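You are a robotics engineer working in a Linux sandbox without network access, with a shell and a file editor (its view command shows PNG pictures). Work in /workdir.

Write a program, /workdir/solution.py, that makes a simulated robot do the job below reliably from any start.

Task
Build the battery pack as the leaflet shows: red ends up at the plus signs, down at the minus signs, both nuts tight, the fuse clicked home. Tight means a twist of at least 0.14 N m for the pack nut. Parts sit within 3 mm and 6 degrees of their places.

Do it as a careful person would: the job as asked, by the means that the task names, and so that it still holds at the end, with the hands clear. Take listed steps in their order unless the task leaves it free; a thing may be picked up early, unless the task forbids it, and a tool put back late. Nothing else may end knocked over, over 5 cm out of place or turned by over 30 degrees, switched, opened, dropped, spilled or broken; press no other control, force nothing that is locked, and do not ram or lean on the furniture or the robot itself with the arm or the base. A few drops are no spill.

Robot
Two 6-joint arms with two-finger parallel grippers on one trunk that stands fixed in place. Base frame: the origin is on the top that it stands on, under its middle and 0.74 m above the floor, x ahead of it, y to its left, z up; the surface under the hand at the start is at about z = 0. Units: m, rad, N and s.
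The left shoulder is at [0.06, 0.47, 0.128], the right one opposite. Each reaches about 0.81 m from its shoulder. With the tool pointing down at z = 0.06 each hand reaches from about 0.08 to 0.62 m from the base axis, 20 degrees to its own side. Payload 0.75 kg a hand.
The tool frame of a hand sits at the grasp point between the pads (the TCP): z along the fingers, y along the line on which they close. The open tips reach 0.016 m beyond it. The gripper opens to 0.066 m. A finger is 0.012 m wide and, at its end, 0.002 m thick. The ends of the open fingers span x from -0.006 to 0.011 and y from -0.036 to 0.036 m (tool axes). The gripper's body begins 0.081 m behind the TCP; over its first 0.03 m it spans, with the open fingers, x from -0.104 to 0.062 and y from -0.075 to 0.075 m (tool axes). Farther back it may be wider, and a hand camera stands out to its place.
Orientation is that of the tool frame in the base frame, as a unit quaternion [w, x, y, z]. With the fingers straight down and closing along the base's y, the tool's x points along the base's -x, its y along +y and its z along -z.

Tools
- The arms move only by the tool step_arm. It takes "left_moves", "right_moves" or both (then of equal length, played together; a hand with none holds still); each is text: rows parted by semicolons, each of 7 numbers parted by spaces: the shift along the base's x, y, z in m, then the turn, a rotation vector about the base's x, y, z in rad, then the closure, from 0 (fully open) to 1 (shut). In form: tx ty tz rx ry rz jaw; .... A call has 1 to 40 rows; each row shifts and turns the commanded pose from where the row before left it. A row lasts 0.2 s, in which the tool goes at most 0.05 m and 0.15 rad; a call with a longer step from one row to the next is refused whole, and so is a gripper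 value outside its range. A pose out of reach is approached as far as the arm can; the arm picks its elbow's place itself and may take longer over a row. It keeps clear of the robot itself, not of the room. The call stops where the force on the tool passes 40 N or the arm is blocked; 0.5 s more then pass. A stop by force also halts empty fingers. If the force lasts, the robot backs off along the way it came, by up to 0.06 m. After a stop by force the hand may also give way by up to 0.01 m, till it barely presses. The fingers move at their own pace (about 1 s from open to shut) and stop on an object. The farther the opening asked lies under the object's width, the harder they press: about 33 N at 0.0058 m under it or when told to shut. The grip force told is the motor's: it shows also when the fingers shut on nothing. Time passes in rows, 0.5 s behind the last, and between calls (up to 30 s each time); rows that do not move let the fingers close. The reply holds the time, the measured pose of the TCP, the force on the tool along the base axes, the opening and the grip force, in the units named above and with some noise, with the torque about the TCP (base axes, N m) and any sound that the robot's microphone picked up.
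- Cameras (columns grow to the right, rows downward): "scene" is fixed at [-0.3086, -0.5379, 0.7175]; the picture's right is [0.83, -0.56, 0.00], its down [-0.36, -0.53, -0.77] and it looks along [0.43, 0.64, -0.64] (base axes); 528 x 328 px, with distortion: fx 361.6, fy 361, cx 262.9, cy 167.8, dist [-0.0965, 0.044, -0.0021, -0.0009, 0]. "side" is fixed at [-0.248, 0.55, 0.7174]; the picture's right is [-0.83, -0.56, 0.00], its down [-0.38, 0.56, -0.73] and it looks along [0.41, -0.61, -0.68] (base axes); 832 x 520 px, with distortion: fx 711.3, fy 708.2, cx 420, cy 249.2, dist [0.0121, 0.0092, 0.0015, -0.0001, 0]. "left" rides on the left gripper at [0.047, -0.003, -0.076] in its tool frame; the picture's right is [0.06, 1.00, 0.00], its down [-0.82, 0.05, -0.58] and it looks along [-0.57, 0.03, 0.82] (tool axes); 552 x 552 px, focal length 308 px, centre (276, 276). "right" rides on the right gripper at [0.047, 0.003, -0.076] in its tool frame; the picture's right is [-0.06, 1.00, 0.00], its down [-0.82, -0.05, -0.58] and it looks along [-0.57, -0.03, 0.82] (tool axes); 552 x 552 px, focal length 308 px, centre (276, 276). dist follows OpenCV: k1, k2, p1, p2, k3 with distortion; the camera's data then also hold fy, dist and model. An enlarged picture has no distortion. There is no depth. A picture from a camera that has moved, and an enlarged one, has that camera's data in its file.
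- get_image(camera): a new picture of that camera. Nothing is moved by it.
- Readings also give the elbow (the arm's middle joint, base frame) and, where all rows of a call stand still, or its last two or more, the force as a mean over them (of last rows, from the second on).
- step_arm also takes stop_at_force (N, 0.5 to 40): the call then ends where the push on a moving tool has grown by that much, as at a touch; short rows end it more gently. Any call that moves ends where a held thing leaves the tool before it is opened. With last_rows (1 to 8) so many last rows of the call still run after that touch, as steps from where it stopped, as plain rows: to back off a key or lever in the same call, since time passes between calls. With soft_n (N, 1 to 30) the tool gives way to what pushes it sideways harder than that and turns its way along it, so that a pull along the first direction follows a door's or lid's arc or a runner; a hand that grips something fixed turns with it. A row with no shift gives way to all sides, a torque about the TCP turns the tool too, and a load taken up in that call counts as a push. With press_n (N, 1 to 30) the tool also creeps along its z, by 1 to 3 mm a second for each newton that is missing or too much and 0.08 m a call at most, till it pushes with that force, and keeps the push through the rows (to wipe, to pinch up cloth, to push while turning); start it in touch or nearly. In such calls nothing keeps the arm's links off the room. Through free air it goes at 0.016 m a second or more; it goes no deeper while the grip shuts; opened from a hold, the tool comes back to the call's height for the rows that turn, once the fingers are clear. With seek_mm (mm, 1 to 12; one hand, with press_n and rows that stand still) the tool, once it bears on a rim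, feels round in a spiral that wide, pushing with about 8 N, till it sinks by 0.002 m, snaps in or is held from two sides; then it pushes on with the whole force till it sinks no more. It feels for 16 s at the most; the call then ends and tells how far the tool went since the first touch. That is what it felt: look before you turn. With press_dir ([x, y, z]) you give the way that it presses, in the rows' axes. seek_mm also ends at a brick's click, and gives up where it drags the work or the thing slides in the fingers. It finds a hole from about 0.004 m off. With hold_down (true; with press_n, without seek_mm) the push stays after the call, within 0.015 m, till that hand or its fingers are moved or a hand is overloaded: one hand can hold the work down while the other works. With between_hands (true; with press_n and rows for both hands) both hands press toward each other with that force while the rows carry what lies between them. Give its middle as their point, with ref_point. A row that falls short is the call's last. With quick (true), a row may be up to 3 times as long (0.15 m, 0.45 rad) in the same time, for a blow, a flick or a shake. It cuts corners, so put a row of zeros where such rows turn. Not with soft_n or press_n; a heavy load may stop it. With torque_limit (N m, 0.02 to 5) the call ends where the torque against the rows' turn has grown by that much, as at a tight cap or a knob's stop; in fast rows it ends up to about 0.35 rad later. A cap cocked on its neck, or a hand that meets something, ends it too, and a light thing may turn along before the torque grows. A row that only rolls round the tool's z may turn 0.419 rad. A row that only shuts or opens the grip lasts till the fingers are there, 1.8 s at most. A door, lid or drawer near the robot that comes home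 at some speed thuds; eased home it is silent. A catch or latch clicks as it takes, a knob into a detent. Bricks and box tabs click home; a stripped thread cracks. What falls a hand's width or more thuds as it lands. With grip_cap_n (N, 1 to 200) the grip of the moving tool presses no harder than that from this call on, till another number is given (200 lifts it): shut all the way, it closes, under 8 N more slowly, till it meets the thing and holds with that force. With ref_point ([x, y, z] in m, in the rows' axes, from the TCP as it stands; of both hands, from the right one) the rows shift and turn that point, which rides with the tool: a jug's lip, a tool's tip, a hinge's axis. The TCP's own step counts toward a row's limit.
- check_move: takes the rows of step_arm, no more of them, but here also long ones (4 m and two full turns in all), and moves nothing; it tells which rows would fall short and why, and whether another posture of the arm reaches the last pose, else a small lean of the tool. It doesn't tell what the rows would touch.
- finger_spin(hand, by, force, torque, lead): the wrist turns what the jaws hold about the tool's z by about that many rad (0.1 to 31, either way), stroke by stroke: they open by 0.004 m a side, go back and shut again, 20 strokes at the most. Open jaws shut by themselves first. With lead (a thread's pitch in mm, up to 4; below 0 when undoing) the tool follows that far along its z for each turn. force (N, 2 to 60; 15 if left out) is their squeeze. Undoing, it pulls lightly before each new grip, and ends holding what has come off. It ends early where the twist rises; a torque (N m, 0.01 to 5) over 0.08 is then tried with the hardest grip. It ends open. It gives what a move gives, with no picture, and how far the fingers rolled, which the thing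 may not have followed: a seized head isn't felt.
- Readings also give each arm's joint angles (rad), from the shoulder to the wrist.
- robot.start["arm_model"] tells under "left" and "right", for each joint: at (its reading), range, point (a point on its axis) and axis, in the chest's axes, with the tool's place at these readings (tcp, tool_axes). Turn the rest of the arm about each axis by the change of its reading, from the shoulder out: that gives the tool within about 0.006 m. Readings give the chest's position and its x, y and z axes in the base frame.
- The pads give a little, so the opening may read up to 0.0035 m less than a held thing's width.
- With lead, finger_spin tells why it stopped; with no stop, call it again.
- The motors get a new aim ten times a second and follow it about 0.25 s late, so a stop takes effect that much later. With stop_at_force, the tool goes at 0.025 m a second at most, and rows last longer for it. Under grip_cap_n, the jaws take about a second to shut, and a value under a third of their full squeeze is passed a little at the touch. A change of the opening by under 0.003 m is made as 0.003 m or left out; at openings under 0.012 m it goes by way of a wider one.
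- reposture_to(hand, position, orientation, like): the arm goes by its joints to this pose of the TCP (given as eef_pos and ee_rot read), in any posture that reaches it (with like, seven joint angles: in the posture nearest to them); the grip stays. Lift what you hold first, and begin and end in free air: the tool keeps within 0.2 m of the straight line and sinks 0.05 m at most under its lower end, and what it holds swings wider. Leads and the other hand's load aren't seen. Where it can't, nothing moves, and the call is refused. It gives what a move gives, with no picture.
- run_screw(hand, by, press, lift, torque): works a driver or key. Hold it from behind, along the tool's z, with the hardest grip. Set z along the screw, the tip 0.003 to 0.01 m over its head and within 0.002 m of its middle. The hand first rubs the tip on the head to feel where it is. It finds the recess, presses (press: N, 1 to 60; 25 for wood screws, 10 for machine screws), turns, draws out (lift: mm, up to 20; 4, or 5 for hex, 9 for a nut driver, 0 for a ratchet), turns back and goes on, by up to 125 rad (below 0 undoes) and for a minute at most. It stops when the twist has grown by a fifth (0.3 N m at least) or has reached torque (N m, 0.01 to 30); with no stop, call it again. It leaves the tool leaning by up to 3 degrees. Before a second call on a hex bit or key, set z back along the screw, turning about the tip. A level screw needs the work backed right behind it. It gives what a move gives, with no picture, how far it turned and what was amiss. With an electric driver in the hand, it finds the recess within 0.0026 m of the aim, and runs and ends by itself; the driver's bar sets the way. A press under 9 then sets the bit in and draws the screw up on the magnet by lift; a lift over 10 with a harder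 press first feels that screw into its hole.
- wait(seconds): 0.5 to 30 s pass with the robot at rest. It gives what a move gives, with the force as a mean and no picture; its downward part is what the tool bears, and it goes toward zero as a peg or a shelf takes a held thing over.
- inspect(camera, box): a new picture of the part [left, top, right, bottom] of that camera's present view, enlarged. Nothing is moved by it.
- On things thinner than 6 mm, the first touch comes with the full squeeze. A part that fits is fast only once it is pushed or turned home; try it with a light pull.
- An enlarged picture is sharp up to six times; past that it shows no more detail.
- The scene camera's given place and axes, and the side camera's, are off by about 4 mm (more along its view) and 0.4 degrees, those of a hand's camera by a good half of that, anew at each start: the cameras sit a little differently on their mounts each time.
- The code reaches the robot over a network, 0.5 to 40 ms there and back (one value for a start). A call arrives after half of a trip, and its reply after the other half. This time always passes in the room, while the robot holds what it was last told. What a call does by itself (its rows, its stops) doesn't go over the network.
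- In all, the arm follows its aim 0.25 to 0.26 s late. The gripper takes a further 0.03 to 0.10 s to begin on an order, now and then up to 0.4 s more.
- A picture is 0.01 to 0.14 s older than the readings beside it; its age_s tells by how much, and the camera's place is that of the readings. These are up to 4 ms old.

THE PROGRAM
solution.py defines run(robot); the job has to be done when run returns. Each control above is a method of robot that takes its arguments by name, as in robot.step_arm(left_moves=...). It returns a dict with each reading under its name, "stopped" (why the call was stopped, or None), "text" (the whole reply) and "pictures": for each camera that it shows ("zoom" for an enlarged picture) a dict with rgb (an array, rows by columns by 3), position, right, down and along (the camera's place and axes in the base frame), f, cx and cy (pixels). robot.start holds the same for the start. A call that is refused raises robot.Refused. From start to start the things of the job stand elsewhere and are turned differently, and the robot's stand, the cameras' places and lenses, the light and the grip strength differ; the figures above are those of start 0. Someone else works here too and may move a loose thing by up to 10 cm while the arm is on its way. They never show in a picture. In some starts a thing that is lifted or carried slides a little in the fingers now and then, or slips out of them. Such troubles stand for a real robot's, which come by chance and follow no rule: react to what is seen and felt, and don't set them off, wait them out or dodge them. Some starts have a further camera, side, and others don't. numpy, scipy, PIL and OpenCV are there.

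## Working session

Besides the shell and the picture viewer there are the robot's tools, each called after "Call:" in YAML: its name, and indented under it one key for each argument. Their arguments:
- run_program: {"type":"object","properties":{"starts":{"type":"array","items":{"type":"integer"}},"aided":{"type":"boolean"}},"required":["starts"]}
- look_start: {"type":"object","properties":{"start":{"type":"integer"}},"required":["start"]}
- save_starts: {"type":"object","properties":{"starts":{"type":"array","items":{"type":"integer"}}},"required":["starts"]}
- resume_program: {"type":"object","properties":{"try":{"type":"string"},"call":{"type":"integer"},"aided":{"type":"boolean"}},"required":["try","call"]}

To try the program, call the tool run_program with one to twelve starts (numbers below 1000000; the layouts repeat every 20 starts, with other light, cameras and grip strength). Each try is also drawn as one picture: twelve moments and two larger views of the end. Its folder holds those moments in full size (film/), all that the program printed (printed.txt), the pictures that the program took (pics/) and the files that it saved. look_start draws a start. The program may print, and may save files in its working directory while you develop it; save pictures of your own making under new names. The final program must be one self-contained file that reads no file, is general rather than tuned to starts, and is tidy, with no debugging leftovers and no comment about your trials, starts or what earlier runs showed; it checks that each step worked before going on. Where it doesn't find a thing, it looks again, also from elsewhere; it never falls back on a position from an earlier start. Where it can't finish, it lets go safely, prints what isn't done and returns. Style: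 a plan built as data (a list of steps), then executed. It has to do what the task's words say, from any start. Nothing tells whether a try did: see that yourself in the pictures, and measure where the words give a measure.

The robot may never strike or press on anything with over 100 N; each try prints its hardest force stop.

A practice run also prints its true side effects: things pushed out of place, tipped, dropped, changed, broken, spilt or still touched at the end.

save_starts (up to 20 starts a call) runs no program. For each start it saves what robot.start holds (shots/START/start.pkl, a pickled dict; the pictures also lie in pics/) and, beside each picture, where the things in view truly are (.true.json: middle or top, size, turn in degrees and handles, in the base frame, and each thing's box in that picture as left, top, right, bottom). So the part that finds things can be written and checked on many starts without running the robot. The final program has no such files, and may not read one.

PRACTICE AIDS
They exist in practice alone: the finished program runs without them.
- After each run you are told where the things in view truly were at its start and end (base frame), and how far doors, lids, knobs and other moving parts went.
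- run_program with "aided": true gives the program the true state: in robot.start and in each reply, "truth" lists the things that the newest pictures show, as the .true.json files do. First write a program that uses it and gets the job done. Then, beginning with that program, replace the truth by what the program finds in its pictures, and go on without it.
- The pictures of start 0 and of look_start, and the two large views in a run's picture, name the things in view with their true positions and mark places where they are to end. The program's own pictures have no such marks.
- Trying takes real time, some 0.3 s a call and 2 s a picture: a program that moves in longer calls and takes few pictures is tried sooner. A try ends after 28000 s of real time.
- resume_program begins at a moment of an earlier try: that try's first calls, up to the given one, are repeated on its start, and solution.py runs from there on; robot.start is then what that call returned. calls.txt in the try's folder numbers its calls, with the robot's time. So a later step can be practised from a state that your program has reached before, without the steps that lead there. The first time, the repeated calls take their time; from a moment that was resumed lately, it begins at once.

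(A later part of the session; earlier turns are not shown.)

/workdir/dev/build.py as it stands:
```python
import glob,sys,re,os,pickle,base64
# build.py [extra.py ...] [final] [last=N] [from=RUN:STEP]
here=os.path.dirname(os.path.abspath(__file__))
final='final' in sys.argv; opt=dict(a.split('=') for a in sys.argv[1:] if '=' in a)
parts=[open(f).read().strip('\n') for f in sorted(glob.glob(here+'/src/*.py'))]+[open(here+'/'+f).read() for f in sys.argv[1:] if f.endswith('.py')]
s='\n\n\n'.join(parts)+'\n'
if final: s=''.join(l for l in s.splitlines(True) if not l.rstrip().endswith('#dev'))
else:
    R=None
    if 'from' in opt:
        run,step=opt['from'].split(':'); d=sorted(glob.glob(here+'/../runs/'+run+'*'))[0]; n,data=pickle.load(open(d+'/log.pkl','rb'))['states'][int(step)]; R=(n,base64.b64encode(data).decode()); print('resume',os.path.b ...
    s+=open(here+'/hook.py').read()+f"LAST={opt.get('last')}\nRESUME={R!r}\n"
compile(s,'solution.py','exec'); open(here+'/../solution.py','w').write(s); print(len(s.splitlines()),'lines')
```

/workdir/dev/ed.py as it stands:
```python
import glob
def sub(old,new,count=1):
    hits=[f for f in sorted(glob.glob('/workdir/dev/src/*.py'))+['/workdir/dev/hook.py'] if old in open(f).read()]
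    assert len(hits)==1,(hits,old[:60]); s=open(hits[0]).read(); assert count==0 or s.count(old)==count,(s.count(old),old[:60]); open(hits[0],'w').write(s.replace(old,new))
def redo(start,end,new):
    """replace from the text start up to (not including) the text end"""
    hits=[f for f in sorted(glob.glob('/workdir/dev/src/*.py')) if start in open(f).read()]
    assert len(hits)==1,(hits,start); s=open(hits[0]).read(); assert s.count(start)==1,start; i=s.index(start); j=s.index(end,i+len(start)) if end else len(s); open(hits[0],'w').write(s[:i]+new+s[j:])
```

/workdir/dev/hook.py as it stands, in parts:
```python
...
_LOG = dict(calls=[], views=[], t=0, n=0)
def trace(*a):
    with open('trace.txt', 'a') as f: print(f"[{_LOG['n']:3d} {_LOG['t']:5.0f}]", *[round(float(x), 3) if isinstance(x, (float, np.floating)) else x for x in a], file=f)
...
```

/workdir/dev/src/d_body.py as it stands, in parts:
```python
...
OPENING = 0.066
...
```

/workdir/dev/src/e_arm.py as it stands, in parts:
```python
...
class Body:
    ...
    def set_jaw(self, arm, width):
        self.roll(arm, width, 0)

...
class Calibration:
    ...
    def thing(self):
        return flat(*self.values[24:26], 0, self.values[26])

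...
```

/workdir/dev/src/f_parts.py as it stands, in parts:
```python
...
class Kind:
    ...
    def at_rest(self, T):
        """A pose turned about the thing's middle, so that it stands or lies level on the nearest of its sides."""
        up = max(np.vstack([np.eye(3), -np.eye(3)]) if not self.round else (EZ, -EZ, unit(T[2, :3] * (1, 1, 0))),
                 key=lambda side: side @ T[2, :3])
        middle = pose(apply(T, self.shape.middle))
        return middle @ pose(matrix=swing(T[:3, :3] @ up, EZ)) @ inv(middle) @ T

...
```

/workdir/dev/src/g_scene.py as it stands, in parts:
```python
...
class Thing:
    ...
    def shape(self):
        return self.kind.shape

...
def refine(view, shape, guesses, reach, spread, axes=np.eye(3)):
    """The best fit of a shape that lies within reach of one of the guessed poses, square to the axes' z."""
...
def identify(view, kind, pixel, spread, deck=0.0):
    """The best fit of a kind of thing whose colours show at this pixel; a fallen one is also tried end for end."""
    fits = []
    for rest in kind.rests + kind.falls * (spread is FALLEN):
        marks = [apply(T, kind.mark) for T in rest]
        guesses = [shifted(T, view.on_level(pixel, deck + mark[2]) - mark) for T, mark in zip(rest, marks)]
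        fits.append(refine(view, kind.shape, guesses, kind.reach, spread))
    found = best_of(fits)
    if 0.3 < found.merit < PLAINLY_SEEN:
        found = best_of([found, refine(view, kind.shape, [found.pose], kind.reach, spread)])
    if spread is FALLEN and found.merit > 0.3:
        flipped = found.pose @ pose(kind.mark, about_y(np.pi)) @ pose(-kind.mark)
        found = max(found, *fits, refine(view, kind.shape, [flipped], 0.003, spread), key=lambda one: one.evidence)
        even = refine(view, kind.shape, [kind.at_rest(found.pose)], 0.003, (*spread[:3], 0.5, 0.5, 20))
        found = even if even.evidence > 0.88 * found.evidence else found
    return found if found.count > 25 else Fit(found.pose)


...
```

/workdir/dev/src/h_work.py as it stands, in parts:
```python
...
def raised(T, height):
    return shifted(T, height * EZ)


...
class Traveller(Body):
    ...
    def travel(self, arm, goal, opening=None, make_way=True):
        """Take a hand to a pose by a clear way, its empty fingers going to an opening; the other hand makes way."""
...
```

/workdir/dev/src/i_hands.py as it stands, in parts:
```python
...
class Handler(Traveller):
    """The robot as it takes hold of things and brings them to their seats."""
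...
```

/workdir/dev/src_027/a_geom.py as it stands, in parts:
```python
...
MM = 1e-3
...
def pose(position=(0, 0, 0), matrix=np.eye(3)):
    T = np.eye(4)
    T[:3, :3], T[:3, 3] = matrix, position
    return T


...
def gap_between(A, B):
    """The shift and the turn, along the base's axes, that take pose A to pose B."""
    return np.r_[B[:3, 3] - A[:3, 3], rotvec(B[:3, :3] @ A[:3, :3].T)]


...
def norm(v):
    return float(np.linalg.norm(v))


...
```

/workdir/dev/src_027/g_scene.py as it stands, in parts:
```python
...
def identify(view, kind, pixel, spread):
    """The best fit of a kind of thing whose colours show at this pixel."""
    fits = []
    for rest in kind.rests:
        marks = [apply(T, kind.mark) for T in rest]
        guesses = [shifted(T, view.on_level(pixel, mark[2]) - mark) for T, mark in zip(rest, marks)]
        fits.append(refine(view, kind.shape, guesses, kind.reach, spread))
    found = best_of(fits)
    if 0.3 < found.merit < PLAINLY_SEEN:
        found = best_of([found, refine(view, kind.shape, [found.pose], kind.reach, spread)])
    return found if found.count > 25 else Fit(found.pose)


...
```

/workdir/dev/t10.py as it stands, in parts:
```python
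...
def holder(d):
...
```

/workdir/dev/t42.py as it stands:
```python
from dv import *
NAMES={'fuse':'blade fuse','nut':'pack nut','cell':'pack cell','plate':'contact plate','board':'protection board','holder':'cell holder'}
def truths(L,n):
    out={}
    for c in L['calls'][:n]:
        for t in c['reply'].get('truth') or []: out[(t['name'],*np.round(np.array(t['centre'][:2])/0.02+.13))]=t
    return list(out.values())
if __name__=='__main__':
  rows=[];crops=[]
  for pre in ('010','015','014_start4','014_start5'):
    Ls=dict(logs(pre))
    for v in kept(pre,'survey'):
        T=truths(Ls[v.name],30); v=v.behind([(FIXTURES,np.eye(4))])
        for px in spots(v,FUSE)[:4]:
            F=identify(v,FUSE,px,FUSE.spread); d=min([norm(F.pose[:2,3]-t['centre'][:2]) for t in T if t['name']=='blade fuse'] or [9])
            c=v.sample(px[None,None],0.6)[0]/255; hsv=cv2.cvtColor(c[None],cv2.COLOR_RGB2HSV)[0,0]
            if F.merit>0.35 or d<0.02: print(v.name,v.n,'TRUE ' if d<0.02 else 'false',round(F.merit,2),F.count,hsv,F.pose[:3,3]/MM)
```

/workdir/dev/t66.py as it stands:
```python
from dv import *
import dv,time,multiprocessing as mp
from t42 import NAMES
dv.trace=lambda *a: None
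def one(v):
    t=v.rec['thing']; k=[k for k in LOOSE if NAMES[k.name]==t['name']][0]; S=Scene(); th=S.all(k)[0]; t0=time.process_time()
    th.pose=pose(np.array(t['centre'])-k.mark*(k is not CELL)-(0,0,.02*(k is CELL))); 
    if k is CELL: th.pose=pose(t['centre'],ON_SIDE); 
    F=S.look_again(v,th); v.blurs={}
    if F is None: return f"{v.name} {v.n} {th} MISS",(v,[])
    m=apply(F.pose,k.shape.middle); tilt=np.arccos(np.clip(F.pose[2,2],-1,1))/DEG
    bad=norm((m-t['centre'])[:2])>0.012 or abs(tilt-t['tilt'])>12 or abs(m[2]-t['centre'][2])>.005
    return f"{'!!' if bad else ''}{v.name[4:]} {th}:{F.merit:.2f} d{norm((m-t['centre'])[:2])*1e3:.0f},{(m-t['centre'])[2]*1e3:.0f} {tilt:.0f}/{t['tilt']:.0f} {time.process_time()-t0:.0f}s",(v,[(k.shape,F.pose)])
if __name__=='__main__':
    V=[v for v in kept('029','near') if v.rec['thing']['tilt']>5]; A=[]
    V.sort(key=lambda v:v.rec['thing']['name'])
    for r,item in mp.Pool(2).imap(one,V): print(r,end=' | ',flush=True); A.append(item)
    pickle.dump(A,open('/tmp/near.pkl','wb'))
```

View /workdir/dev/t.png

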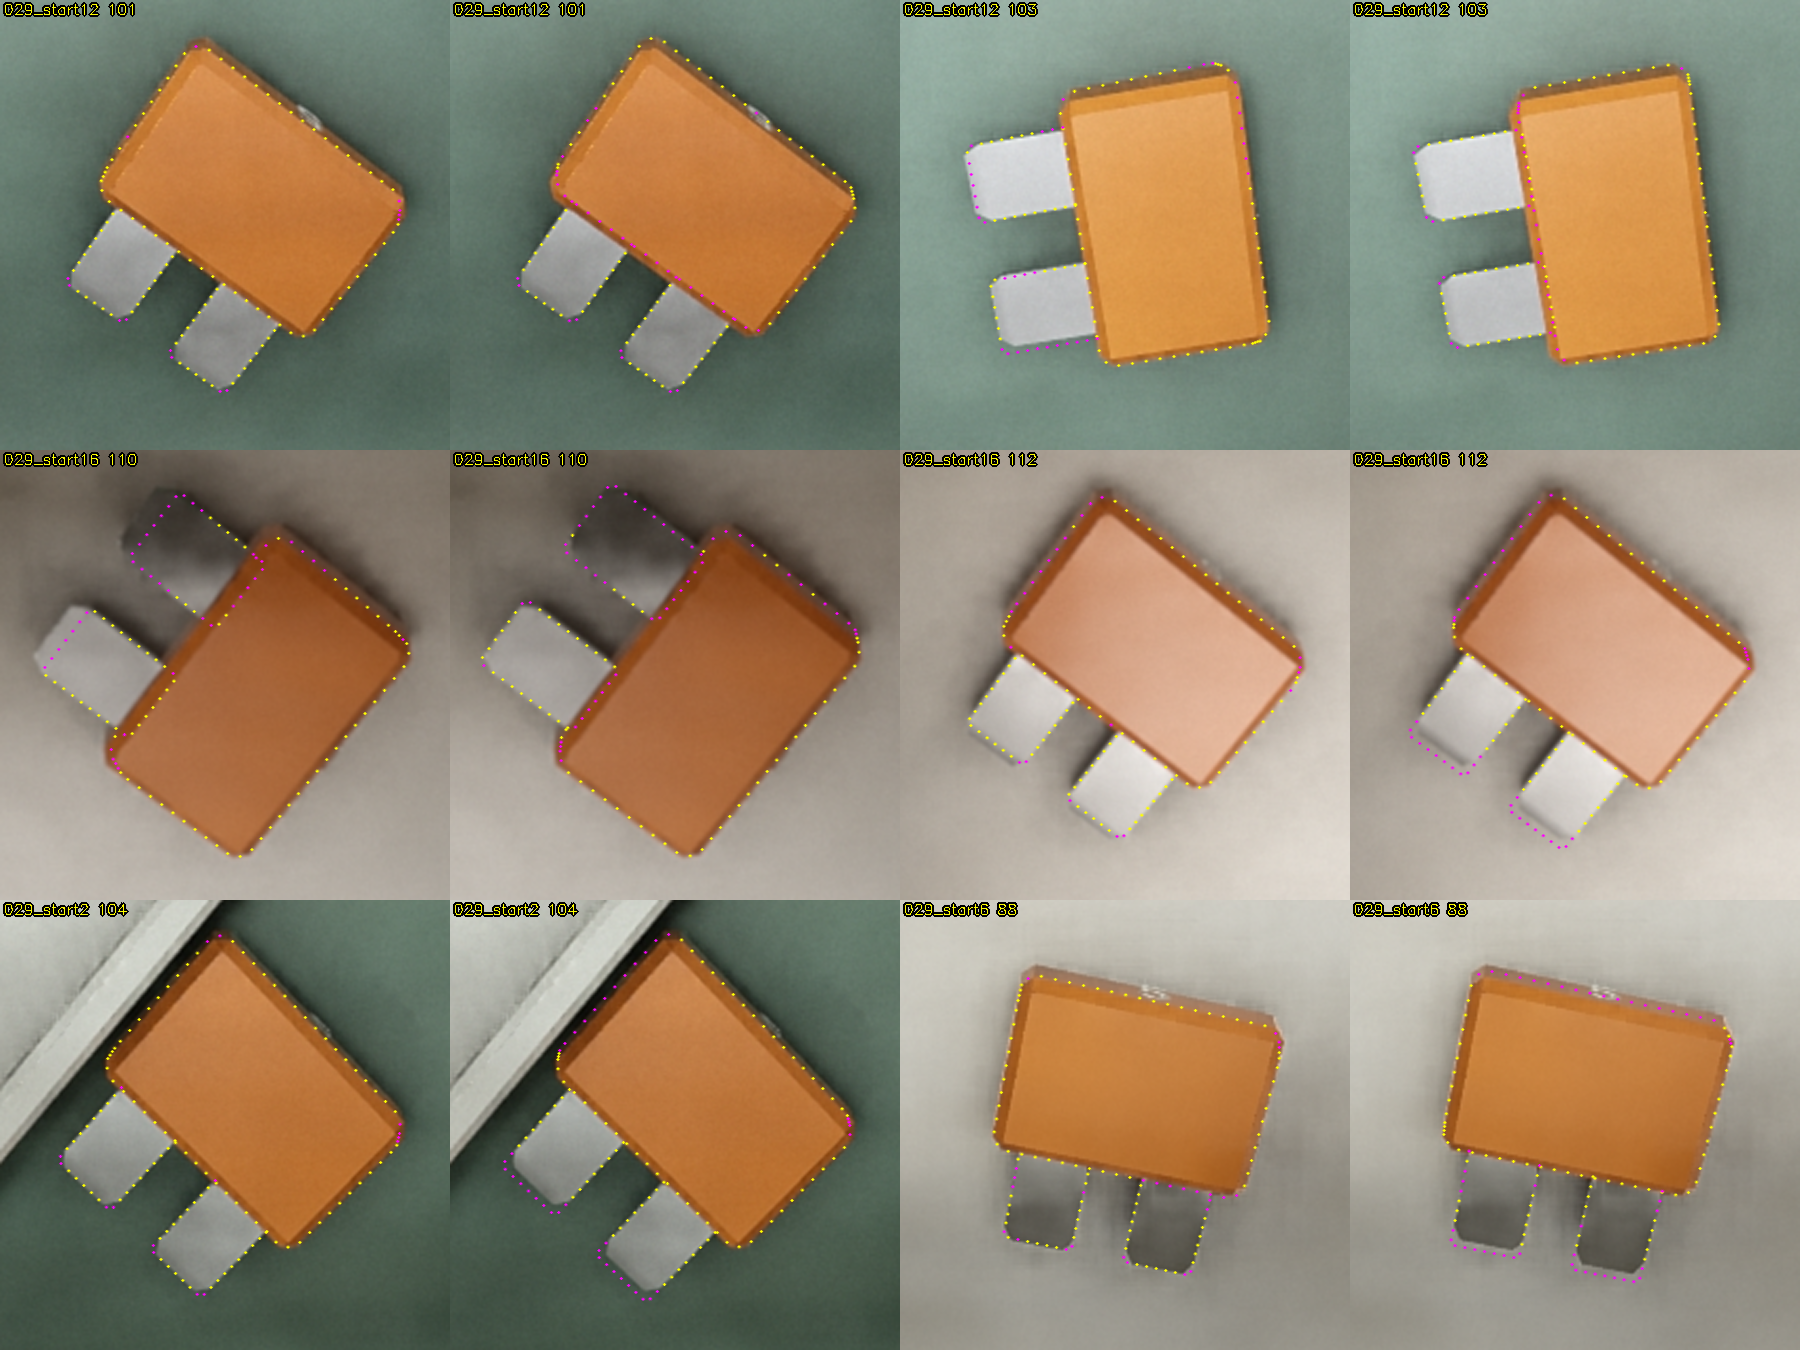

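```bash
cd /workdir/dev; cat > e14.py <<'E'
from ed import *
sub('''        even = refine(view, kind.shape, [kind.at_rest(found.pose)], 0.003, (*spread[:3], 0.5, 0.5, 20))
        found = even if even.evidence > 0.88 * found.evidence else found
''','''        even = kind.at_rest(found.pose)
        if kind.shape.radius * norm(gap_between(even, found.pose)[3:]) < 0.0035:
            found.pose = refine(view, kind.shape, [even], 0.003, (*spread[:3], 0.5, 0.5, 20)).pose
''')
sub('''a fallen one is also tried end for end."""''','''.

    A fallen one is also tried end for end, and is taken to lie level where its lean is too slight to be seen.
    """''')
sub('at this pixel; .','at this pixel.')
E
python e14.py; time python t66.py | tr '|' '\n' | grep  "fuse\|!!" | tr '\n' '|'
cat > x_slip.py <<'E'
# forced slips: each start lets one cell, one nut, the fuse and sometimes the plate or board fall once, soon after the lift
_pick0 = Handler.pick
def _pick(self, thing, arm, grasp):
    _pick0(self, thing, arm, grasp)
    todo = _LOG.setdefault('todo', None)
    if todo is None:
        rng = np.random.default_rng(int(abs(self.robot.start['left_eef_pos'][0]) * 1e6) + 5)
        todo = _LOG['todo'] = dict(rng=rng, cell=rng.integers(0, 6), nut=rng.integers(0, 2), fuse=0, plate=rng.integers(0, 3), board=rng.integers(0, 3))
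    name = str(thing)
    if name in todo:
        todo[name] -= 1
        if todo[name] == -1:
            rng = todo['rng']
            if rng.random() < 0.6:
                T = raised(arm.tool, rng.uniform(0.02, 0.09)); T[:2, 3] += rng.uniform(0, 0.6) * (self.holder.pose - T)[:2, 3]
                with contextlib.suppress(Blocked): self.travel(arm, T)
            trace('FORCED SLIP', name, thing.pose[:3, 3] / MM)
            arm.load = None; self.set_jaw(arm, min(OPENING, grasp.width + 0.012)); arm.load = thing; self.set_jaw(arm, 0)
Handler.pick = _pick
E
python build.py x_slip.py
```

```text
!!start0 fuse:0.64 d1,-2 63/90 3s | start0 fuse:0.69 d2,-1 90/90 3s | start1 fuse:0.79 d8,2 90/90 2s | start1 fuse:0.84 d8,2 90/90 2s | 029_start10 109 fuse MISS | 029_start10 111 fuse MISS | start12 fuse:0.85 d1,-1 90/90 2s | start12 fuse:0.80 d0,0 78/90 2s | start15 fuse:0.82 d2,0 114/112 2s | !!start15 fuse:0.80 d0,-5 90/112 2s | start16 fuse:0.62 d4,-1 90/90 2s | start16 fuse:0.91 d3,-1 90/90 2s | start2 fuse:0.84 d4,1 90/90 2s | start2 fuse:0.84 d3,0 90/90 2s | !!start5 fuse:0.60 d12,-4 180/90 2s | !!start5 fuse:0.49 d10,-7 0/90 2s | start6 fuse:0.85 d5,-0 90/90 1s | start6 fuse:0.80 d5,-3 90/90 2s | start7 fuse:0.84 d7,-1 90/90 2s | start7 fuse:0.79 d6,1 90/90 2s | start8 fuse:0.88 d8,3 94/87 1s | !!start8 fuse:0.67 d1,-2 75/87 2s | start9 fuse:0.77 d9,1 90/90 2s | start9 fuse:0.79 d9,-0 90/90 2s | !!start10 cell:0.64 d7,-5 91/96 2s | !!start2 nut:0.57 d6,-6 90/90 3s | !!start7 nut:0.71 d22,1 90/90 6s |2310 lines
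real	1m26.089s
user	2m41.299s
sys	0m3.403s
```

Call:
run_program:
  starts: [20,21,23,25,26,27,28,29,30,31,35,38]
  aided: true

```text
start 20: the program ran to its end; ended at 1975 s after 1025 calls; force stops 0; side effects: none; picture: runs/030_start20/film.png
truly, at the start (base frame, m): cell holder middle [0.125, 0.017, 0.047], turned -132.0 degrees; pack cell middle [0.144, 0.196, 0.037], turned 167.0 degrees; pack cell middle [0.074, 0.217, 0.037], turned -170.0 degrees; pack cell middle [0.121, 0.298, 0.037], turned -2.0 degrees; pack cell middle [0.146, 0.23, 0.037], turned 6.0 degrees; pack cell middle [0.22, 0.119, 0.033], turned 121.0 degrees; pack cell middle [0.121, 0.111, 0.033], turned -79.0 degrees; contact plate middle [0.201, -0.2, 0.009], turned -92.0 degrees; protection board middle [0.127, -0.27, 0.016], turned 112.0 degrees; blade fuse middle [0.067, -0.246, 0.014], turned -92.0 degrees; pack nut middle [0.097, -0.161, 0.011], turned -79.0 degrees; pack nut middle [0.028, -0.187, 0.009], turned 70.0 degrees; battery pack leaflet middle [0.381, 0.031, 0.133], turned -91.0 degrees; lid tray middle [0.141, -0.198, 0.008], turned -92.0 degrees; cell tray middle [0.14, 0.225, 0.009], turned -90.0 degrees
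truly, at the end (base frame, m): cell holder middle [0.152, 0.0, 0.047], turned -98.0 degrees; pack cell middle [0.161, -0.026, 0.041], turned 111.0 degrees; pack cell middle [0.137, -0.022, 0.041], turned -19.0 degrees; pack cell middle [0.144, 0.025, 0.041], turned -65.0 degrees; pack cell middle [0.14, 0.001, 0.041], turned 76.0 degrees; pack cell middle [0.167, 0.022, 0.041], turned 35.0 degrees; pack cell middle [0.164, -0.002, 0.041], turned 18.0 degrees; contact plate middle [0.153, -0.001, 0.074], turned -98.0 degrees; protection board middle [0.153, -0.001, 0.085], turned -98.0 degrees; blade fuse middle [0.065, -0.279, 0.017], turned 94.0 degrees; pack nut middle [0.159, 0.051, 0.089], turned 92.0 degrees; pack nut middle [0.145, -0.052, 0.089], turned -44.0 degrees; cell tray middle [0.14, 0.226, 0.009], turned -90.0 degrees; lid tray middle [0.142, -0.199, 0.008], turned -92.0 degrees; battery pack leaflet middle [0.381, 0.031, 0.133], turned -91.0 degrees
Trouble while trying to put in a cell: the cell slipped out of the fingers.
Trouble while trying to put in a cell: no way is clear for the right hand.
Trouble while trying to put on the contact plate: the plate slipped out of the fingers.
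Trouble while trying to put on a nut: the nut slipped out of the fingers.
Trouble while trying to push in the fuse: the fuse slipped out of the fingers.
Trouble while trying to push in the fuse: the fuse is not where it was.
Trouble while trying to push in the fuse: the fuse is not where it was.
Trouble while trying to push in the fuse: the fuse is not where it was.
Trouble while trying to push in the fuse: the fuse is not where it was.
Trouble while trying to push in the fuse: the fuse is not where it was.
Trouble while trying to push in the fuse: the fuse is not where it was.
Not done: push in the fuse; take the hands away.

start 21: the program ran to its end; ended at 1455 s after 815 calls; force stops 0; side effects: none; picture: runs/030_start21/film.png
truly, at the start (base frame, m): cell holder middle [0.23, 0.066, 0.047], turned 171.0 degrees; pack cell middle [0.205, 0.304, 0.037], turned -89.0 degrees; pack cell middle [0.242, 0.212, 0.037], turned -71.0 degrees; pack cell middle [0.282, 0.16, 0.033], turned 51.0 degrees; pack cell middle [0.173, 0.266, 0.037], turned 75.0 degrees; pack cell middle [0.275, 0.255, 0.037], turned -89.0 degrees; pack cell middle [0.309, 0.204, 0.037], turned 178.0 degrees; contact plate middle [0.3, -0.14, 0.009], turned -90.0 degrees; protection board middle [0.285, -0.206, 0.018], turned 17.0 degrees; blade fuse middle [0.168, -0.19, 0.014], turned -90.0 degrees; pack nut middle [0.188, -0.073, 0.011], turned -52.0 degrees; pack nut middle [0.168, -0.135, 0.011], turned -90.0 degrees; lid tray middle [0.24, -0.14, 0.008], turned -90.0 degrees; battery pack leaflet middle [0.482, 0.161, 0.133], turned -95.0 degrees; cell tray middle [0.24, 0.254, 0.009], turned -89.0 degrees
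truly, at the end (base frame, m): cell holder middle [0.196, 0.022, 0.047], turned 154.0 degrees; pack cell middle [0.18, 0.043, 0.041], turned -27.0 degrees; pack cell middle [0.212, 0.0, 0.041], turned 60.0 degrees; pack cell middle [0.191, 0.011, 0.041], turned 109.0 degrees; pack cell middle [0.223, 0.022, 0.041], turned -16.0 degrees; pack cell middle [0.201, 0.032, 0.041], turned 2.0 degrees; pack cell middle [0.169, 0.021, 0.041], turned -24.0 degrees; contact plate middle [0.196, 0.021, 0.074], turned -26.0 degrees; protection board middle [0.196, 0.021, 0.085], turned 154.0 degrees; blade fuse middle [0.199, 0.029, 0.094], turned 152.0 degrees; pack nut middle [0.243, -0.001, 0.089], turned 10.0 degrees; pack nut middle [0.149, 0.044, 0.089], turned 80.0 degrees; cell tray middle [0.24, 0.255, 0.009], turned -89.0 degrees; lid tray middle [0.24, -0.14, 0.008], turned -90.0 degrees; battery pack leaflet middle [0.482, 0.161, 0.133], turned -95.0 degrees
Trouble while trying to put in a cell: the cell slipped out of the fingers.
Trouble while trying to put on a nut: the nut slipped out of the fingers.
Trouble while trying to push in the fuse: the fuse slipped out of the fingers.
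The pack is built.

start 23: the program ran to its end; ended at 2086 s after 1033 calls; force stops 0; side effects: none; picture: runs/030_start23/film.png
truly, at the start (base frame, m): cell holder middle [0.188, -0.011, 0.047], turned 102.0 degrees; pack cell middle [0.126, 0.254, 0.037], turned -4.0 degrees; pack cell middle [0.271, 0.181, 0.037], turned -79.0 degrees; pack cell middle [0.188, 0.244, 0.037], turned -100.0 degrees; pack cell middle [0.232, 0.15, 0.037], turned -26.0 degrees; pack cell middle [0.175, 0.301, 0.033], turned -100.0 degrees; pack cell middle [0.28, 0.252, 0.033], turned 106.0 degrees; contact plate middle [0.25, -0.19, 0.009], turned -90.0 degrees; protection board middle [0.153, -0.157, 0.021], turned -15.0 degrees; blade fuse middle [0.118, -0.24, 0.014], turned -90.0 degrees; pack nut middle [0.106, -0.113, 0.011], turned -166.0 degrees; pack nut middle [0.132, -0.172, 0.011], turned 73.0 degrees; battery pack leaflet middle [0.426, -0.009, 0.133], turned -86.0 degrees; lid tray middle [0.19, -0.19, 0.008], turned -90.0 degrees; cell tray middle [0.198, 0.208, 0.009], turned -75.0 degrees
truly, at the end (base frame, m): cell holder middle [0.246, 0.02, 0.047], turned 154.0 degrees; pack cell middle [0.219, 0.02, 0.041], turned -136.0 degrees; pack cell middle [0.23, 0.042, 0.041], turned 52.0 degrees; pack cell middle [0.262, -0.001, 0.041], turned 59.0 degrees; pack cell middle [0.24, 0.01, 0.041], turned -112.0 degrees; pack cell middle [0.273, 0.021, 0.041], turned 179.0 degrees; pack cell middle [0.251, 0.031, 0.041], turned 94.0 degrees; contact plate middle [0.245, 0.021, 0.074], turned -26.0 degrees; protection board middle [0.245, 0.02, 0.085], turned 154.0 degrees; blade fuse middle [0.249, 0.028, 0.094], turned 153.0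 degrees; pack nut middle [0.292, -0.003, 0.089], turned 54.0 degrees; pack nut middle [0.199, 0.043, 0.089], turned 21.0 degrees; cell tray middle [0.198, 0.208, 0.009], turned -75.0 degrees; lid tray middle [0.19, -0.19, 0.008], turned -90.0 degrees; battery pack leaflet middle [0.426, -0.009, 0.133], turned -86.0 degrees
Trouble while trying to put in a cell: the cell slipped out of the fingers.
Trouble while trying to put in a cell: no cell can be picked up.
Trouble while trying to put in a cell: no cell can be picked up.
Trouble while trying to put on the contact plate: the plate slipped out of the fingers.
Trouble while trying to put on a nut: the nut is not where it was.
Trouble while trying to put on a nut: the nut slipped out of the fingers.
Trouble while trying to push in the fuse: the fuse slipped out of the fingers.
Trouble while trying to push in the fuse: the fuse is not where it was.
Trouble while trying to push in the fuse: the left arm does not reach.
Trouble while trying to push in the fuse: the fuse cannot be handed over.
The pack is built.

start 25: the program ran to its end; ended at 1631 s after 860 calls; force stops 0; side effects: none; picture: runs/030_start25/film.png
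truly, at the start (base frame, m): cell holder middle [0.285, 0.049, 0.047], turned 178.0 degrees; pack cell middle [0.348, 0.159, 0.033], turned 136.0 degrees; pack cell middle [0.29, 0.197, 0.037], turned 92.0 degrees; pack cell middle [0.232, 0.161, 0.033], turned -170.0 degrees; pack cell middle [0.293, 0.298, 0.037], turned -172.0 degrees; pack cell middle [0.278, 0.239, 0.037], turned 55.0 degrees; pack cell middle [0.325, 0.205, 0.037], turned -90.0 degrees; contact plate middle [0.35, -0.14, 0.009], turned -90.0 degrees; protection board middle [0.307, -0.205, 0.017], turned -115.0 degrees; blade fuse middle [0.218, -0.19, 0.014], turned -90.0 degrees; pack nut middle [0.225, -0.063, 0.011], turned -131.0 degrees; pack nut middle [0.202, -0.164, 0.011], turned 173.0 degrees; cell tray middle [0.29, 0.255, 0.009], turned -90.0 degrees; battery pack leaflet middle [0.529, 0.126, 0.133], turned -90.0 degrees; lid tray middle [0.29, -0.14, 0.008], turned -90.0 degrees
truly, at the end (base frame, m): cell holder middle [0.242, 0.015, 0.047], turned 152.0 degrees; pack cell middle [0.257, -0.007, 0.041], turned 105.0 degrees; pack cell middle [0.215, 0.015, 0.041], turned -30.0 degrees; pack cell middle [0.236, 0.004, 0.041], turned -93.0 degrees; pack cell middle [0.227, 0.036, 0.041], turned 6.0 degrees; pack cell middle [0.269, 0.013, 0.041], turned -62.0 degrees; pack cell middle [0.248, 0.025, 0.041], turned 5.0 degrees; contact plate middle [0.241, 0.015, 0.074], turned -28.0 degrees; protection board middle [0.241, 0.015, 0.085], turned 151.0 degrees; blade fuse middle [0.246, 0.023, 0.094], turned 151.0 degrees; pack nut middle [0.196, 0.039, 0.089], turned 112.0 degrees; pack nut middle [0.287, -0.01, 0.089], turned 169.0 degrees; cell tray middle [0.29,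 0.256, 0.009], turned -90.0 degrees; lid tray middle [0.291, -0.14, 0.008], turned -90.0 degrees; battery pack leaflet middle [0.529, 0.126, 0.133], turned -90.0 degrees
Trouble while trying to put in a cell: the cell slipped out of the fingers.
Trouble while trying to put on the board: the board slipped out of the fingers.
Trouble while trying to put on a nut: the nut slipped out of the fingers.
Trouble while trying to push in the fuse: the fuse slipped out of the fingers.
Trouble while trying to push in the fuse: no fuse can be picked up.
The pack is built.

start 26: the program ran to its end; ended at 1543 s after 811 calls; force stops 0; side effects: none; picture: runs/030_start26/film.png
truly, at the start (base frame, m): cell holder middle [0.231, 0.053, 0.047], turned -35.0 degrees; pack cell middle [0.205, 0.305, 0.037], turned -90.0 degrees; pack cell middle [0.205, 0.255, 0.037], turned -90.0 degrees; pack cell middle [0.3, 0.255, 0.037], turned 166.0 degrees; pack cell middle [0.304, 0.322, 0.037], turned -29.0 degrees; pack cell middle [0.241, 0.207, 0.037], turned -25.0 degrees; pack cell middle [0.306, 0.209, 0.037], turned -176.0 degrees; contact plate middle [0.3, -0.14, 0.009], turned -90.0 degrees; protection board middle [0.28, -0.227, 0.014], turned -162.0 degrees; blade fuse middle [0.168, -0.19, 0.014], turned -90.0 degrees; pack nut middle [0.188, -0.126, 0.011], turned 78.0 degrees; pack nut middle [0.236, -0.159, 0.011], turned -169.0 degrees; lid tray middle [0.24, -0.14, 0.008], turned -90.0 degrees; battery pack leaflet middle [0.482, 0.123, 0.133], turned -93.0 degrees; cell tray middle [0.24, 0.255, 0.009], turned -90.0 degrees
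truly, at the end (base frame, m): cell holder middle [0.234, 0.018, 0.047], turned -28.0 degrees; pack cell middle [0.229, 0.008, 0.041], turned -59.0 degrees; pack cell middle [0.219, 0.04, 0.041], turned -120.0 degrees; pack cell middle [0.261, 0.018, 0.041], turned -15.0 degrees; pack cell middle [0.208, 0.019, 0.041], turned -71.0 degrees; pack cell middle [0.25, -0.003, 0.041], turned 5.0 degrees; pack cell middle [0.24, 0.029, 0.041], turned -174.0 degrees; contact plate middle [0.235, 0.019, 0.074], turned -28.0 degrees; protection board middle [0.235, 0.019, 0.085], turned -28.0 degrees; blade fuse middle [0.231, 0.011, 0.094], turned -28.0 degrees; pack nut middle [0.188, 0.043, 0.089], turned -73.0 degrees; pack nut middle [0.28, -0.006, 0.089], turned -117.0 degrees; cell tray middle [0.24, 0.255, 0.009], turned -90.0 degrees; lid tray middle [0.24, -0.14, 0.008], turned -90.0 degrees; battery pack leaflet middle [0.482, 0.123, 0.133], turned -93.0 degrees
Trouble while trying to put in a cell: the cell slipped out of the fingers.
Trouble while trying to put on a nut: the nut slipped out of the fingers.
Trouble while trying to push in the fuse: the fuse slipped out of the fingers.
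The pack is built.

start 27: the program ran to its end; ended at 2229 s after 1128 calls; force stops 0; side effects: none; picture: runs/030_start27/film.png
truly, at the start (base frame, m): cell holder middle [0.275, 0.062, 0.047], turned 171.0 degrees; pack cell middle [0.2, 0.2, 0.033], turned 32.0 degrees; pack cell middle [0.234, 0.161, 0.033], turned -16.0 degrees; pack cell middle [0.345, 0.321, 0.037], turned 73.0 degrees; pack cell middle [0.291, 0.205, 0.037], turned -123.0 degrees; pack cell middle [0.292, 0.241, 0.037], turned -173.0 degrees; pack cell middle [0.2, 0.335, 0.033], turned 75.0 degrees; contact plate middle [0.35, -0.14, 0.009], turned -90.0 degrees; protection board middle [0.341, -0.229, 0.014], turned -103.0 degrees; blade fuse middle [0.218, -0.19, 0.014], turned -90.0 degrees; pack nut middle [0.246, -0.068, 0.011], turned 34.0 degrees; pack nut middle [0.176, -0.125, 0.009], turned -89.0 degrees; lid tray middle [0.29, -0.14, 0.008], turned -90.0 degrees; battery pack leaflet middle [0.535, 0.09, 0.133], turned -86.0 degrees; cell tray middle [0.29, 0.255, 0.009], turned -90.0 degrees
truly, at the end (base frame, m): cell holder middle [0.242, 0.023, 0.047], turned 161.0 degrees; pack cell middle [0.261, 0.003, 0.041], turned 172.0 degrees; pack cell middle [0.238, 0.011, 0.041], turned -111.0 degrees; pack cell middle [0.246, 0.034, 0.041], turned -51.0 degrees; pack cell middle [0.215, 0.019, 0.041], turned -76.0 degrees; pack cell middle [0.223, 0.042, 0.041], turned -166.0 degrees; pack cell middle [0.268, 0.026, 0.041], turned -159.0 degrees; contact plate middle [0.241, 0.022, 0.074], turned 161.0 degrees; protection board middle [0.241, 0.022, 0.085], turned 161.0 degrees; blade fuse middle [0.244, 0.031, 0.094], turned -19.0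 degrees; pack nut middle [0.291, 0.005, 0.089], turned 168.0 degrees; pack nut middle [0.192, 0.04, 0.089], turned 7.0 degrees; cell tray middle [0.29, 0.255, 0.009], turned -90.0 degrees; lid tray middle [0.291, -0.14, 0.008], turned -90.0 degrees
Trouble while trying to put in a cell: the cell slipped out of the fingers.
Trouble while trying to put in a cell: the cell slipped out of the fingers.
Trouble while trying to put in a cell: the cell slipped out of the fingers.
Trouble while trying to put in a cell: no way is clear for the right hand.
Trouble while trying to put in a cell: no way is clear for the right hand.
Trouble while trying to put in a cell: no way is clear for the right hand.
Trouble while trying to put in a cell: the right arm does not reach.
Trouble while trying to put on a nut: the nut slipped out of the fingers.
Trouble while trying to push in the fuse: the fuse slipped out of the fingers.
Trouble while trying to push in the fuse: no way is clear for the left hand.
Trouble while trying to push in the fuse: the left arm does not reach.
The pack is built.

start 28: the program ran to its end; ended at 1711 s after 923 calls; force stops 0; side effects: none; picture: runs/030_start28/film.png
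truly, at the start (base frame, m): cell holder middle [0.155, -0.018, 0.047], turned -6.0 degrees; pack cell middle [0.187, 0.138, 0.037], turned 140.0 degrees; pack cell middle [0.115, 0.197, 0.037], turned -171.0 degrees; pack cell middle [0.177, 0.197, 0.037], turned 49.0 degrees; pack cell middle [0.212, 0.251, 0.037], turned -85.0 degrees; pack cell middle [0.238, 0.164, 0.037], turned -123.0 degrees; pack cell middle [0.125, 0.265, 0.037], turned -42.0 degrees; contact plate middle [0.25, -0.191, 0.009], turned -76.0 degrees; protection board middle [0.245, -0.18, 0.018], turned 17.0 degrees; blade fuse middle [0.135, -0.273, 0.014], turned -76.0 degrees; pack nut middle [0.108, -0.171, 0.011], turned -76.0 degrees; pack nut middle [0.121, -0.219, 0.011], turned -76.0 degrees; battery pack leaflet middle [0.443, -0.023, 0.133], turned -93.0 degrees; lid tray middle [0.192, -0.206, 0.008], turned -76.0 degrees; cell tray middle [0.181, 0.197, 0.009], turned -85.0 degrees
truly, at the end (base frame, m): cell holder middle [0.187, -0.013, 0.047], turned -31.0 degrees; pack cell middle [0.193, -0.003, 0.041], turned 32.0 degrees; pack cell middle [0.181, -0.023, 0.041], turned 64.0 degrees; pack cell middle [0.214, -0.015, 0.041], turned 144.0 degrees; pack cell middle [0.16, -0.011, 0.041], turned 122.0 degrees; pack cell middle [0.173, 0.01, 0.041], turned -43.0 degrees; pack cell middle [0.201, -0.035, 0.041], turned 32.0 degrees; contact plate middle [0.188, -0.013, 0.074], turned -31.0 degrees; protection board middle [0.188, -0.012, 0.085], turned -31.0 degrees; blade fuse middle [0.183, -0.02, 0.094], turned -32.0 degrees; pack nut middle [0.143, 0.014, 0.089], turned 38.0 degrees; pack nut middle [0.232, -0.04, 0.089], turned 120.0 degrees; cell tray middle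 [0.181, 0.2, 0.009], turned -85.0 degrees; lid tray middle [0.191, -0.206, 0.008], turned -76.0 degrees; battery pack leaflet middle [0.443, -0.023, 0.133], turned -93.0 degrees
Trouble while trying to put in a cell: the cell slipped out of the fingers.
Trouble while trying to put on the contact plate: the plate slipped out of the fingers.
Trouble while trying to put on the board: the board slipped out of the fingers.
Trouble while trying to put on a nut: the nut slipped out of the fingers.
Trouble while trying to push in the fuse: the fuse slipped out of the fingers.
Trouble while trying to push in the fuse: the fingers missed the fuse.
The pack is built.

start 29: the program ran to its end; ended at 1388 s after 583 calls; force stops 0; side effects: none; picture: runs/030_start29/film.png
truly, at the start (base frame, m): cell holder middle [0.276, 0.05, 0.047], turned 88.0 degrees; pack cell middle [0.349, 0.309, 0.037], turned 162.0 degrees; pack cell middle [0.272, 0.24, 0.037], turned 86.0 degrees; pack cell middle [0.323, 0.159, 0.033], turned -34.0 degrees; pack cell middle [0.296, 0.301, 0.037], turned -21.0 degrees; pack cell middle [0.357, 0.222, 0.037], turned -154.0 degrees; pack cell middle [0.29, 0.201, 0.037], turned 50.0 degrees; contact plate middle [0.35, -0.14, 0.009], turned -90.0 degrees; protection board middle [0.356, -0.081, 0.018], turned 168.0 degrees; blade fuse middle [0.218, -0.19, 0.014], turned -90.0 degrees; pack nut middle [0.201, -0.083, 0.011], turned -171.0 degrees; pack nut middle [0.218, -0.135, 0.011], turned -90.0 degrees; lid tray middle [0.29, -0.14, 0.008], turned -90.0 degrees; cell tray middle [0.29, 0.255, 0.009], turned -90.0 degrees; battery pack leaflet middle [0.537, 0.002, 0.133], turned -89.0 degrees
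truly, at the end (base frame, m): cell holder middle [0.243, 0.011, 0.047], turned 159.0 degrees; pack cell middle [0.269, 0.014, 0.042], turned 126.0 degrees; pack cell middle [0.261, -0.009, 0.042], turned -18.0 degrees; pack cell middle [0.238, 0.0, 0.042], turned -160.0 degrees; pack cell middle [0.247, 0.022, 0.042], turned -151.0 degrees; pack cell middle [0.216, 0.009, 0.042], turned -49.0 degrees; pack cell middle [0.224, 0.031, 0.042], turned 129.0 degrees; contact plate middle [0.243, 0.011, 0.074], turned -21.0 degrees; protection board middle [0.242, 0.011, 0.085], turned 159.0 degrees; blade fuse middle [0.218, -0.19, 0.014], turned -90.0 degrees; pack nut middle [0.21, -0.033, 0.01], turned 93.0 degrees; pack nut middle [0.291, -0.007, 0.091], turned 14.0 degrees; cell tray middle [0.29, 0.255, 0.009], turned -90.0 degrees; lid tray middle [0.29, -0.14, 0.008], turned -90.0 degrees
Trouble while trying to put in a cell: the cell slipped out of the fingers.
Trouble while trying to put on the contact plate: the plate slipped out of the fingers.
Trouble while trying to put on a nut: the nut slipped out of the fingers.
Trouble while trying to put on a nut: no nut can be picked up.
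Trouble while trying to put on a nut: no nut can be picked up.
Trouble while trying to put on a nut: no nut can be picked up.
Trouble while trying to put on a nut: no nut can be picked up.
Trouble while trying to put on a nut: no nut can be picked up.
Trouble while trying to put on a nut: no nut can be picked up.
Not done: put on a nut; run a nut down; tighten the second nut; tighten the first nut; push in the fuse; take the hands away.

start 30: the program ran to its end; ended at 2135 s after 1042 calls; force stops 0; side effects: none; picture: runs/030_start30/film.png
truly, at the start (base frame, m): cell holder middle [0.303, 0.008, 0.047], turned 145.0 degrees; pack cell middle [0.253, 0.27, 0.037], turned 54.0 degrees; pack cell middle [0.256, 0.216, 0.037], turned 52.0 degrees; pack cell middle [0.367, 0.282, 0.037], turned 175.0 degrees; pack cell middle [0.325, 0.25, 0.037], turned -23.0 degrees; pack cell middle [0.329, 0.14, 0.037], turned -81.0 degrees; pack cell middle [0.389, 0.209, 0.037], turned 24.0 degrees; contact plate middle [0.404, -0.184, 0.009], turned -84.0 degrees; protection board middle [0.316, -0.155, 0.02], turned -48.0 degrees; blade fuse middle [0.277, -0.248, 0.014], turned -84.0 degrees; pack nut middle [0.224, -0.146, 0.008], turned 0.0 degrees; pack nut middle [0.229, -0.195, 0.007], turned -126.0 degrees; lid tray middle [0.344, -0.19, 0.008], turned -84.0 degrees; cell tray middle [0.324, 0.212, 0.009], turned -86.0 degrees; battery pack leaflet middle [0.588, -0.016, 0.133], turned -93.0 degrees
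truly, at the end (base frame, m): cell holder middle [0.25, 0.014, 0.047], turned 142.0 degrees; pack cell middle [0.257, 0.024, 0.041], turned -153.0 degrees; pack cell middle [0.262, -0.01, 0.041], turned 133.0 degrees; pack cell middle [0.276, 0.009, 0.041], turned -146.0 degrees; pack cell middle [0.239, 0.038, 0.041], turned -26.0 degrees; pack cell middle [0.243, 0.005, 0.041], turned -28.0 degrees; pack cell middle [0.224, 0.019, 0.041], turned -62.0 degrees; contact plate middle [0.25, 0.014, 0.074], turned -38.0 degrees; protection board middle [0.249, 0.014, 0.085], turned 142.0 degrees; blade fuse middle [0.255, 0.021, 0.094], turned 141.0 degrees; pack nut middle [0.209, 0.046, 0.089], turned -18.0 degrees; pack nut middle [0.291, -0.018, 0.089], turned -111.0 degrees; cell tray middle [0.323, 0.212, 0.009], turned -86.0 degrees; lid tray middle [0.342, -0.191, 0.008], turned -84.0 degrees
Trouble while trying to put in a cell: the cell slipped out of the fingers.
Trouble while trying to put on the contact plate: the plate slipped out of the fingers.
Trouble while trying to put on a nut: the nut slipped out of the fingers.
Trouble while trying to put on a nut: the nut is not where it was.
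Trouble while trying to put on a nut: no nut can be picked up.
Trouble while trying to put on a nut: no nut can be picked up.
Trouble while trying to put on a nut: no nut can be picked up.
Trouble while trying to put on a nut: no nut can be picked up.
Trouble while trying to push in the fuse: the fuse slipped out of the fingers.
Trouble while trying to push in the fuse: the fingers missed the fuse.
The pack is built.

start 31: the program ran to its end; ended at 1906 s after 1015 calls; force stops 2, the hardest at 40 N; side effects: none; picture: runs/030_start31/film.png
truly, at the start (base frame, m): cell holder middle [0.292, -0.016, 0.047], turned 15.0 degrees; pack cell middle [0.381, 0.182, 0.033], turned -5.0 degrees; pack cell middle [0.306, 0.196, 0.037], turned 57.0 degrees; pack cell middle [0.255, 0.105, 0.037], turned -90.0 degrees; pack cell middle [0.223, 0.134, 0.037], turned 95.0 degrees; pack cell middle [0.247, 0.177, 0.037], turned -27.0 degrees; pack cell middle [0.345, 0.227, 0.037], turned -95.0 degrees; contact plate middle [0.341, -0.252, 0.009], turned 90.0 degrees; protection board middle [0.199, -0.158, 0.018], turned -177.0 degrees; blade fuse middle [0.214, -0.276, 0.014], turned -93.0 degrees; pack nut middle [0.219, -0.17, 0.012], turned -93.0 degrees; pack nut middle [0.197, -0.228, 0.011], turned 14.0 degrees; cell tray middle [0.29, 0.155, 0.009], turned -90.0 degrees; lid tray middle [0.289, -0.23, 0.008], turned -93.0 degrees; battery pack leaflet middle [0.527, -0.021, 0.133], turned -92.0 degrees
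truly, at the end (base frame, m): cell holder middle [0.24, 0.008, 0.047], turned 1.0 degrees; pack cell middle [0.216, -0.005, 0.041], turned 64.0 degrees; pack cell middle [0.24, -0.004, 0.041], turned 64.0 degrees; pack cell middle [0.24, 0.02, 0.041], turned -32.0 degrees; pack cell middle [0.216, 0.019, 0.041], turned 116.0 degrees; pack cell middle [0.264, 0.02, 0.041], turned -124.0 degrees; pack cell middle [0.264, -0.004, 0.041], turned 170.0 degrees; contact plate middle [0.24, 0.008, 0.074], turned -179.0 degrees; protection board middle [0.24, 0.008, 0.085], turned 1.0 degrees; blade fuse middle [0.217, -0.001, 0.094], turned 178.0 degrees; pack nut middle [0.188, 0.007, 0.089], turned -108.0 degrees; pack nut middle [0.292, 0.009, 0.089], turned -36.0 degrees; lid tray middle [0.287, -0.231, 0.008], turned -93.0 degrees; cell tray middle [0.29, 0.155, 0.009], turned -90.0 degrees
Trouble while trying to put in a cell: the cell slipped out of the fingers.
Trouble while trying to put in a cell: the cell slipped out of the fingers.
Trouble while trying to put on a nut: the nut slipped out of the fingers.
Trouble while trying to push in the fuse: the fuse slipped out of the fingers.
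Trouble while trying to push in the fuse: the fuse is not where it was.
Trouble while trying to push in the fuse: no fuse can be picked up.
Trouble while trying to push in the fuse: no fuse can be picked up.
Trouble while trying to push in the fuse: the fuse does not sit.
Trouble while trying to push in the fuse: the fuse is not where it was.
Trouble while trying to push in the fuse: the fuse is not where it was.
Not done: push in the fuse; take the hands away.

start 35: the program ran to its end; ended at 2003 s after 685 calls; force stops 0; side effects: none; picture: runs/030_start35/film.png
truly, at the start (base frame, m): cell holder middle [0.272, 0.021, 0.047], turned 77.0 degrees; pack cell middle [0.259, 0.274, 0.037], turned -38.0 degrees; pack cell middle [0.203, 0.351, 0.033], turned 124.0 degrees; pack cell middle [0.149, 0.265, 0.033], turned -105.0 degrees; pack cell middle [0.303, 0.283, 0.037], turned 104.0 degrees; pack cell middle [0.353, 0.194, 0.009], turned -118.0 degrees; pack cell middle [0.326, 0.35, 0.033], turned -19.0 degrees; contact plate middle [0.299, -0.158, 0.009], turned -92.0 degrees; protection board middle [0.129, -0.1, 0.015], turned 40.0 degrees; blade fuse middle [0.165, -0.203, 0.014], turned -92.0 degrees; pack nut middle [0.167, -0.097, 0.012], turned -93.0 degrees; pack nut middle [0.151, -0.142, 0.011], turned -32.0 degrees; cell tray middle [0.24, 0.255, 0.009], turned -90.0 degrees; lid tray middle [0.239, -0.155, 0.008], turned -92.0 degrees; battery pack leaflet middle [0.48, -0.005, 0.133], turned -92.0 degrees
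truly, at the end (base frame, m): cell holder middle [0.242, -0.009, 0.047], turned 17.0 degrees; pack cell middle [0.239, 0.002, 0.042], turned -156.0 degrees; pack cell middle [0.268, -0.014, 0.042], turned 119.0 degrees; pack cell middle [0.216, -0.005, 0.042], turned 153.0 degrees; pack cell middle [0.223, -0.027, 0.042], turned 97.0 degrees; pack cell middle [0.245, -0.02, 0.042], turned -62.0 degrees; pack cell middle [0.261, 0.009, 0.042], turned -131.0 degrees; contact plate middle [0.242, -0.009, 0.074], turned 16.0 degrees; protection board middle [0.245, -0.099, 0.012], turned 4.0 degrees; blade fuse middle [0.165, -0.203, 0.014], turned -92.0 degrees; pack nut middle [0.169, -0.098, 0.011], turned -92.0 degrees; pack nut middle [0.151, -0.142, 0.011], turned -32.0 degrees; cell tray middle [0.24, 0.255, 0.009], turned -90.0 degrees; lid tray middle [0.239, -0.155, 0.008], turned -92.0 degrees; battery pack leaflet middle [0.48, -0.005, 0.133], turned -92.0 degrees
Trouble while trying to put in a cell: the cell slipped out of the fingers.
Trouble while trying to put in a cell: the cell slipped out of the fingers.
Trouble while trying to put on the board: the board slipped out of the fingers.
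Trouble while trying to put on the board: no board can be picked up.
Trouble while trying to put on the board: no board can be picked up.
Trouble while trying to put on the board: no board can be picked up.
Trouble while trying to put on the board: no board can be picked up.
Trouble while trying to put on the board: no board can be picked up.
Trouble while trying to put on the board: no board can be picked up.
Not done: put on the board; put on a nut; run a nut down; put on a nut; run a nut down; tighten the second nut; tighten the first nut; push in the fuse; take the hands away.

start 38: the program ran to its end; ended at 1772 s after 931 calls; force stops 0; side effects: none; picture: runs/030_start38/film.png
truly, at the start (base frame, m): cell holder middle [0.222, 0.046, 0.047], turned 179.0 degrees; pack cell middle [0.187, 0.217, 0.037], turned 161.0 degrees; pack cell middle [0.266, 0.286, 0.037], turned -17.0 degrees; pack cell middle [0.234, 0.183, 0.037], turned -101.0 degrees; pack cell middle [0.329, 0.166, 0.033], turned -121.0 degrees; pack cell middle [0.195, 0.16, 0.033], turned 93.0 degrees; pack cell middle [0.275, 0.205, 0.037], turned -90.0 degrees; contact plate middle [0.3, -0.14, 0.009], turned -90.0 degrees; protection board middle [0.179, -0.113, 0.021], turned 36.0 degrees; blade fuse middle [0.168, -0.19, 0.014], turned -90.0 degrees; pack nut middle [0.168, -0.085, 0.011], turned -90.0 degrees; lid tray middle [0.24, -0.14, 0.008], turned -90.0 degrees; battery pack leaflet middle [0.482, 0.038, 0.133], turned -92.0 degrees; cell tray middle [0.24, 0.255, 0.009], turned -90.0 degrees
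truly, at the end (base frame, m): cell holder middle [0.221, 0.033, 0.047], turned 160.0 degrees; pack cell middle [0.225, 0.044, 0.041], turned -13.0 degrees; pack cell middle [0.248, 0.036, 0.041], turned -33.0 degrees; pack cell middle [0.203, 0.052, 0.041], turned -105.0 degrees; pack cell middle [0.195, 0.03, 0.041], turned -79.0 degrees; pack cell middle [0.217, 0.022, 0.041], turned -18.0 degrees; pack cell middle [0.239, 0.013, 0.041], turned 101.0 degrees; contact plate middle [0.221, 0.033, 0.074], turned -20.0 degrees; protection board middle [0.221, 0.033, 0.085], turned 160.0 degrees; blade fuse middle [0.224, 0.041, 0.094], turned 160.0 degrees; pack nut middle [0.27, 0.015, 0.089], turned 177.0 degrees; pack nut middle [0.172, 0.051, 0.089], turned 24.0 degrees; cell tray middle [0.24, 0.256, 0.009], turned -90.0 degrees; lid tray middle [0.241, -0.14, 0.008], turned -90.0 degrees; battery pack leaflet middle [0.482, 0.038, 0.133], turned -92.0 degrees
Trouble while trying to put in a cell: the cell slipped out of the fingers.
Trouble while trying to put on the contact plate: the plate slipped out of the fingers.
Trouble while trying to put on a nut: the nut slipped out of the fingers.
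Trouble while trying to push in the fuse: the fuse slipped out of the fingers.
Trouble while trying to push in the fuse: no fuse can be picked up.
Trouble while trying to push in the fuse: no fuse can be picked up.
Trouble while trying to push in the fuse: no fuse can be picked up.
Trouble while trying to push in the fuse: no fuse can be picked up.
The pack is built.
```

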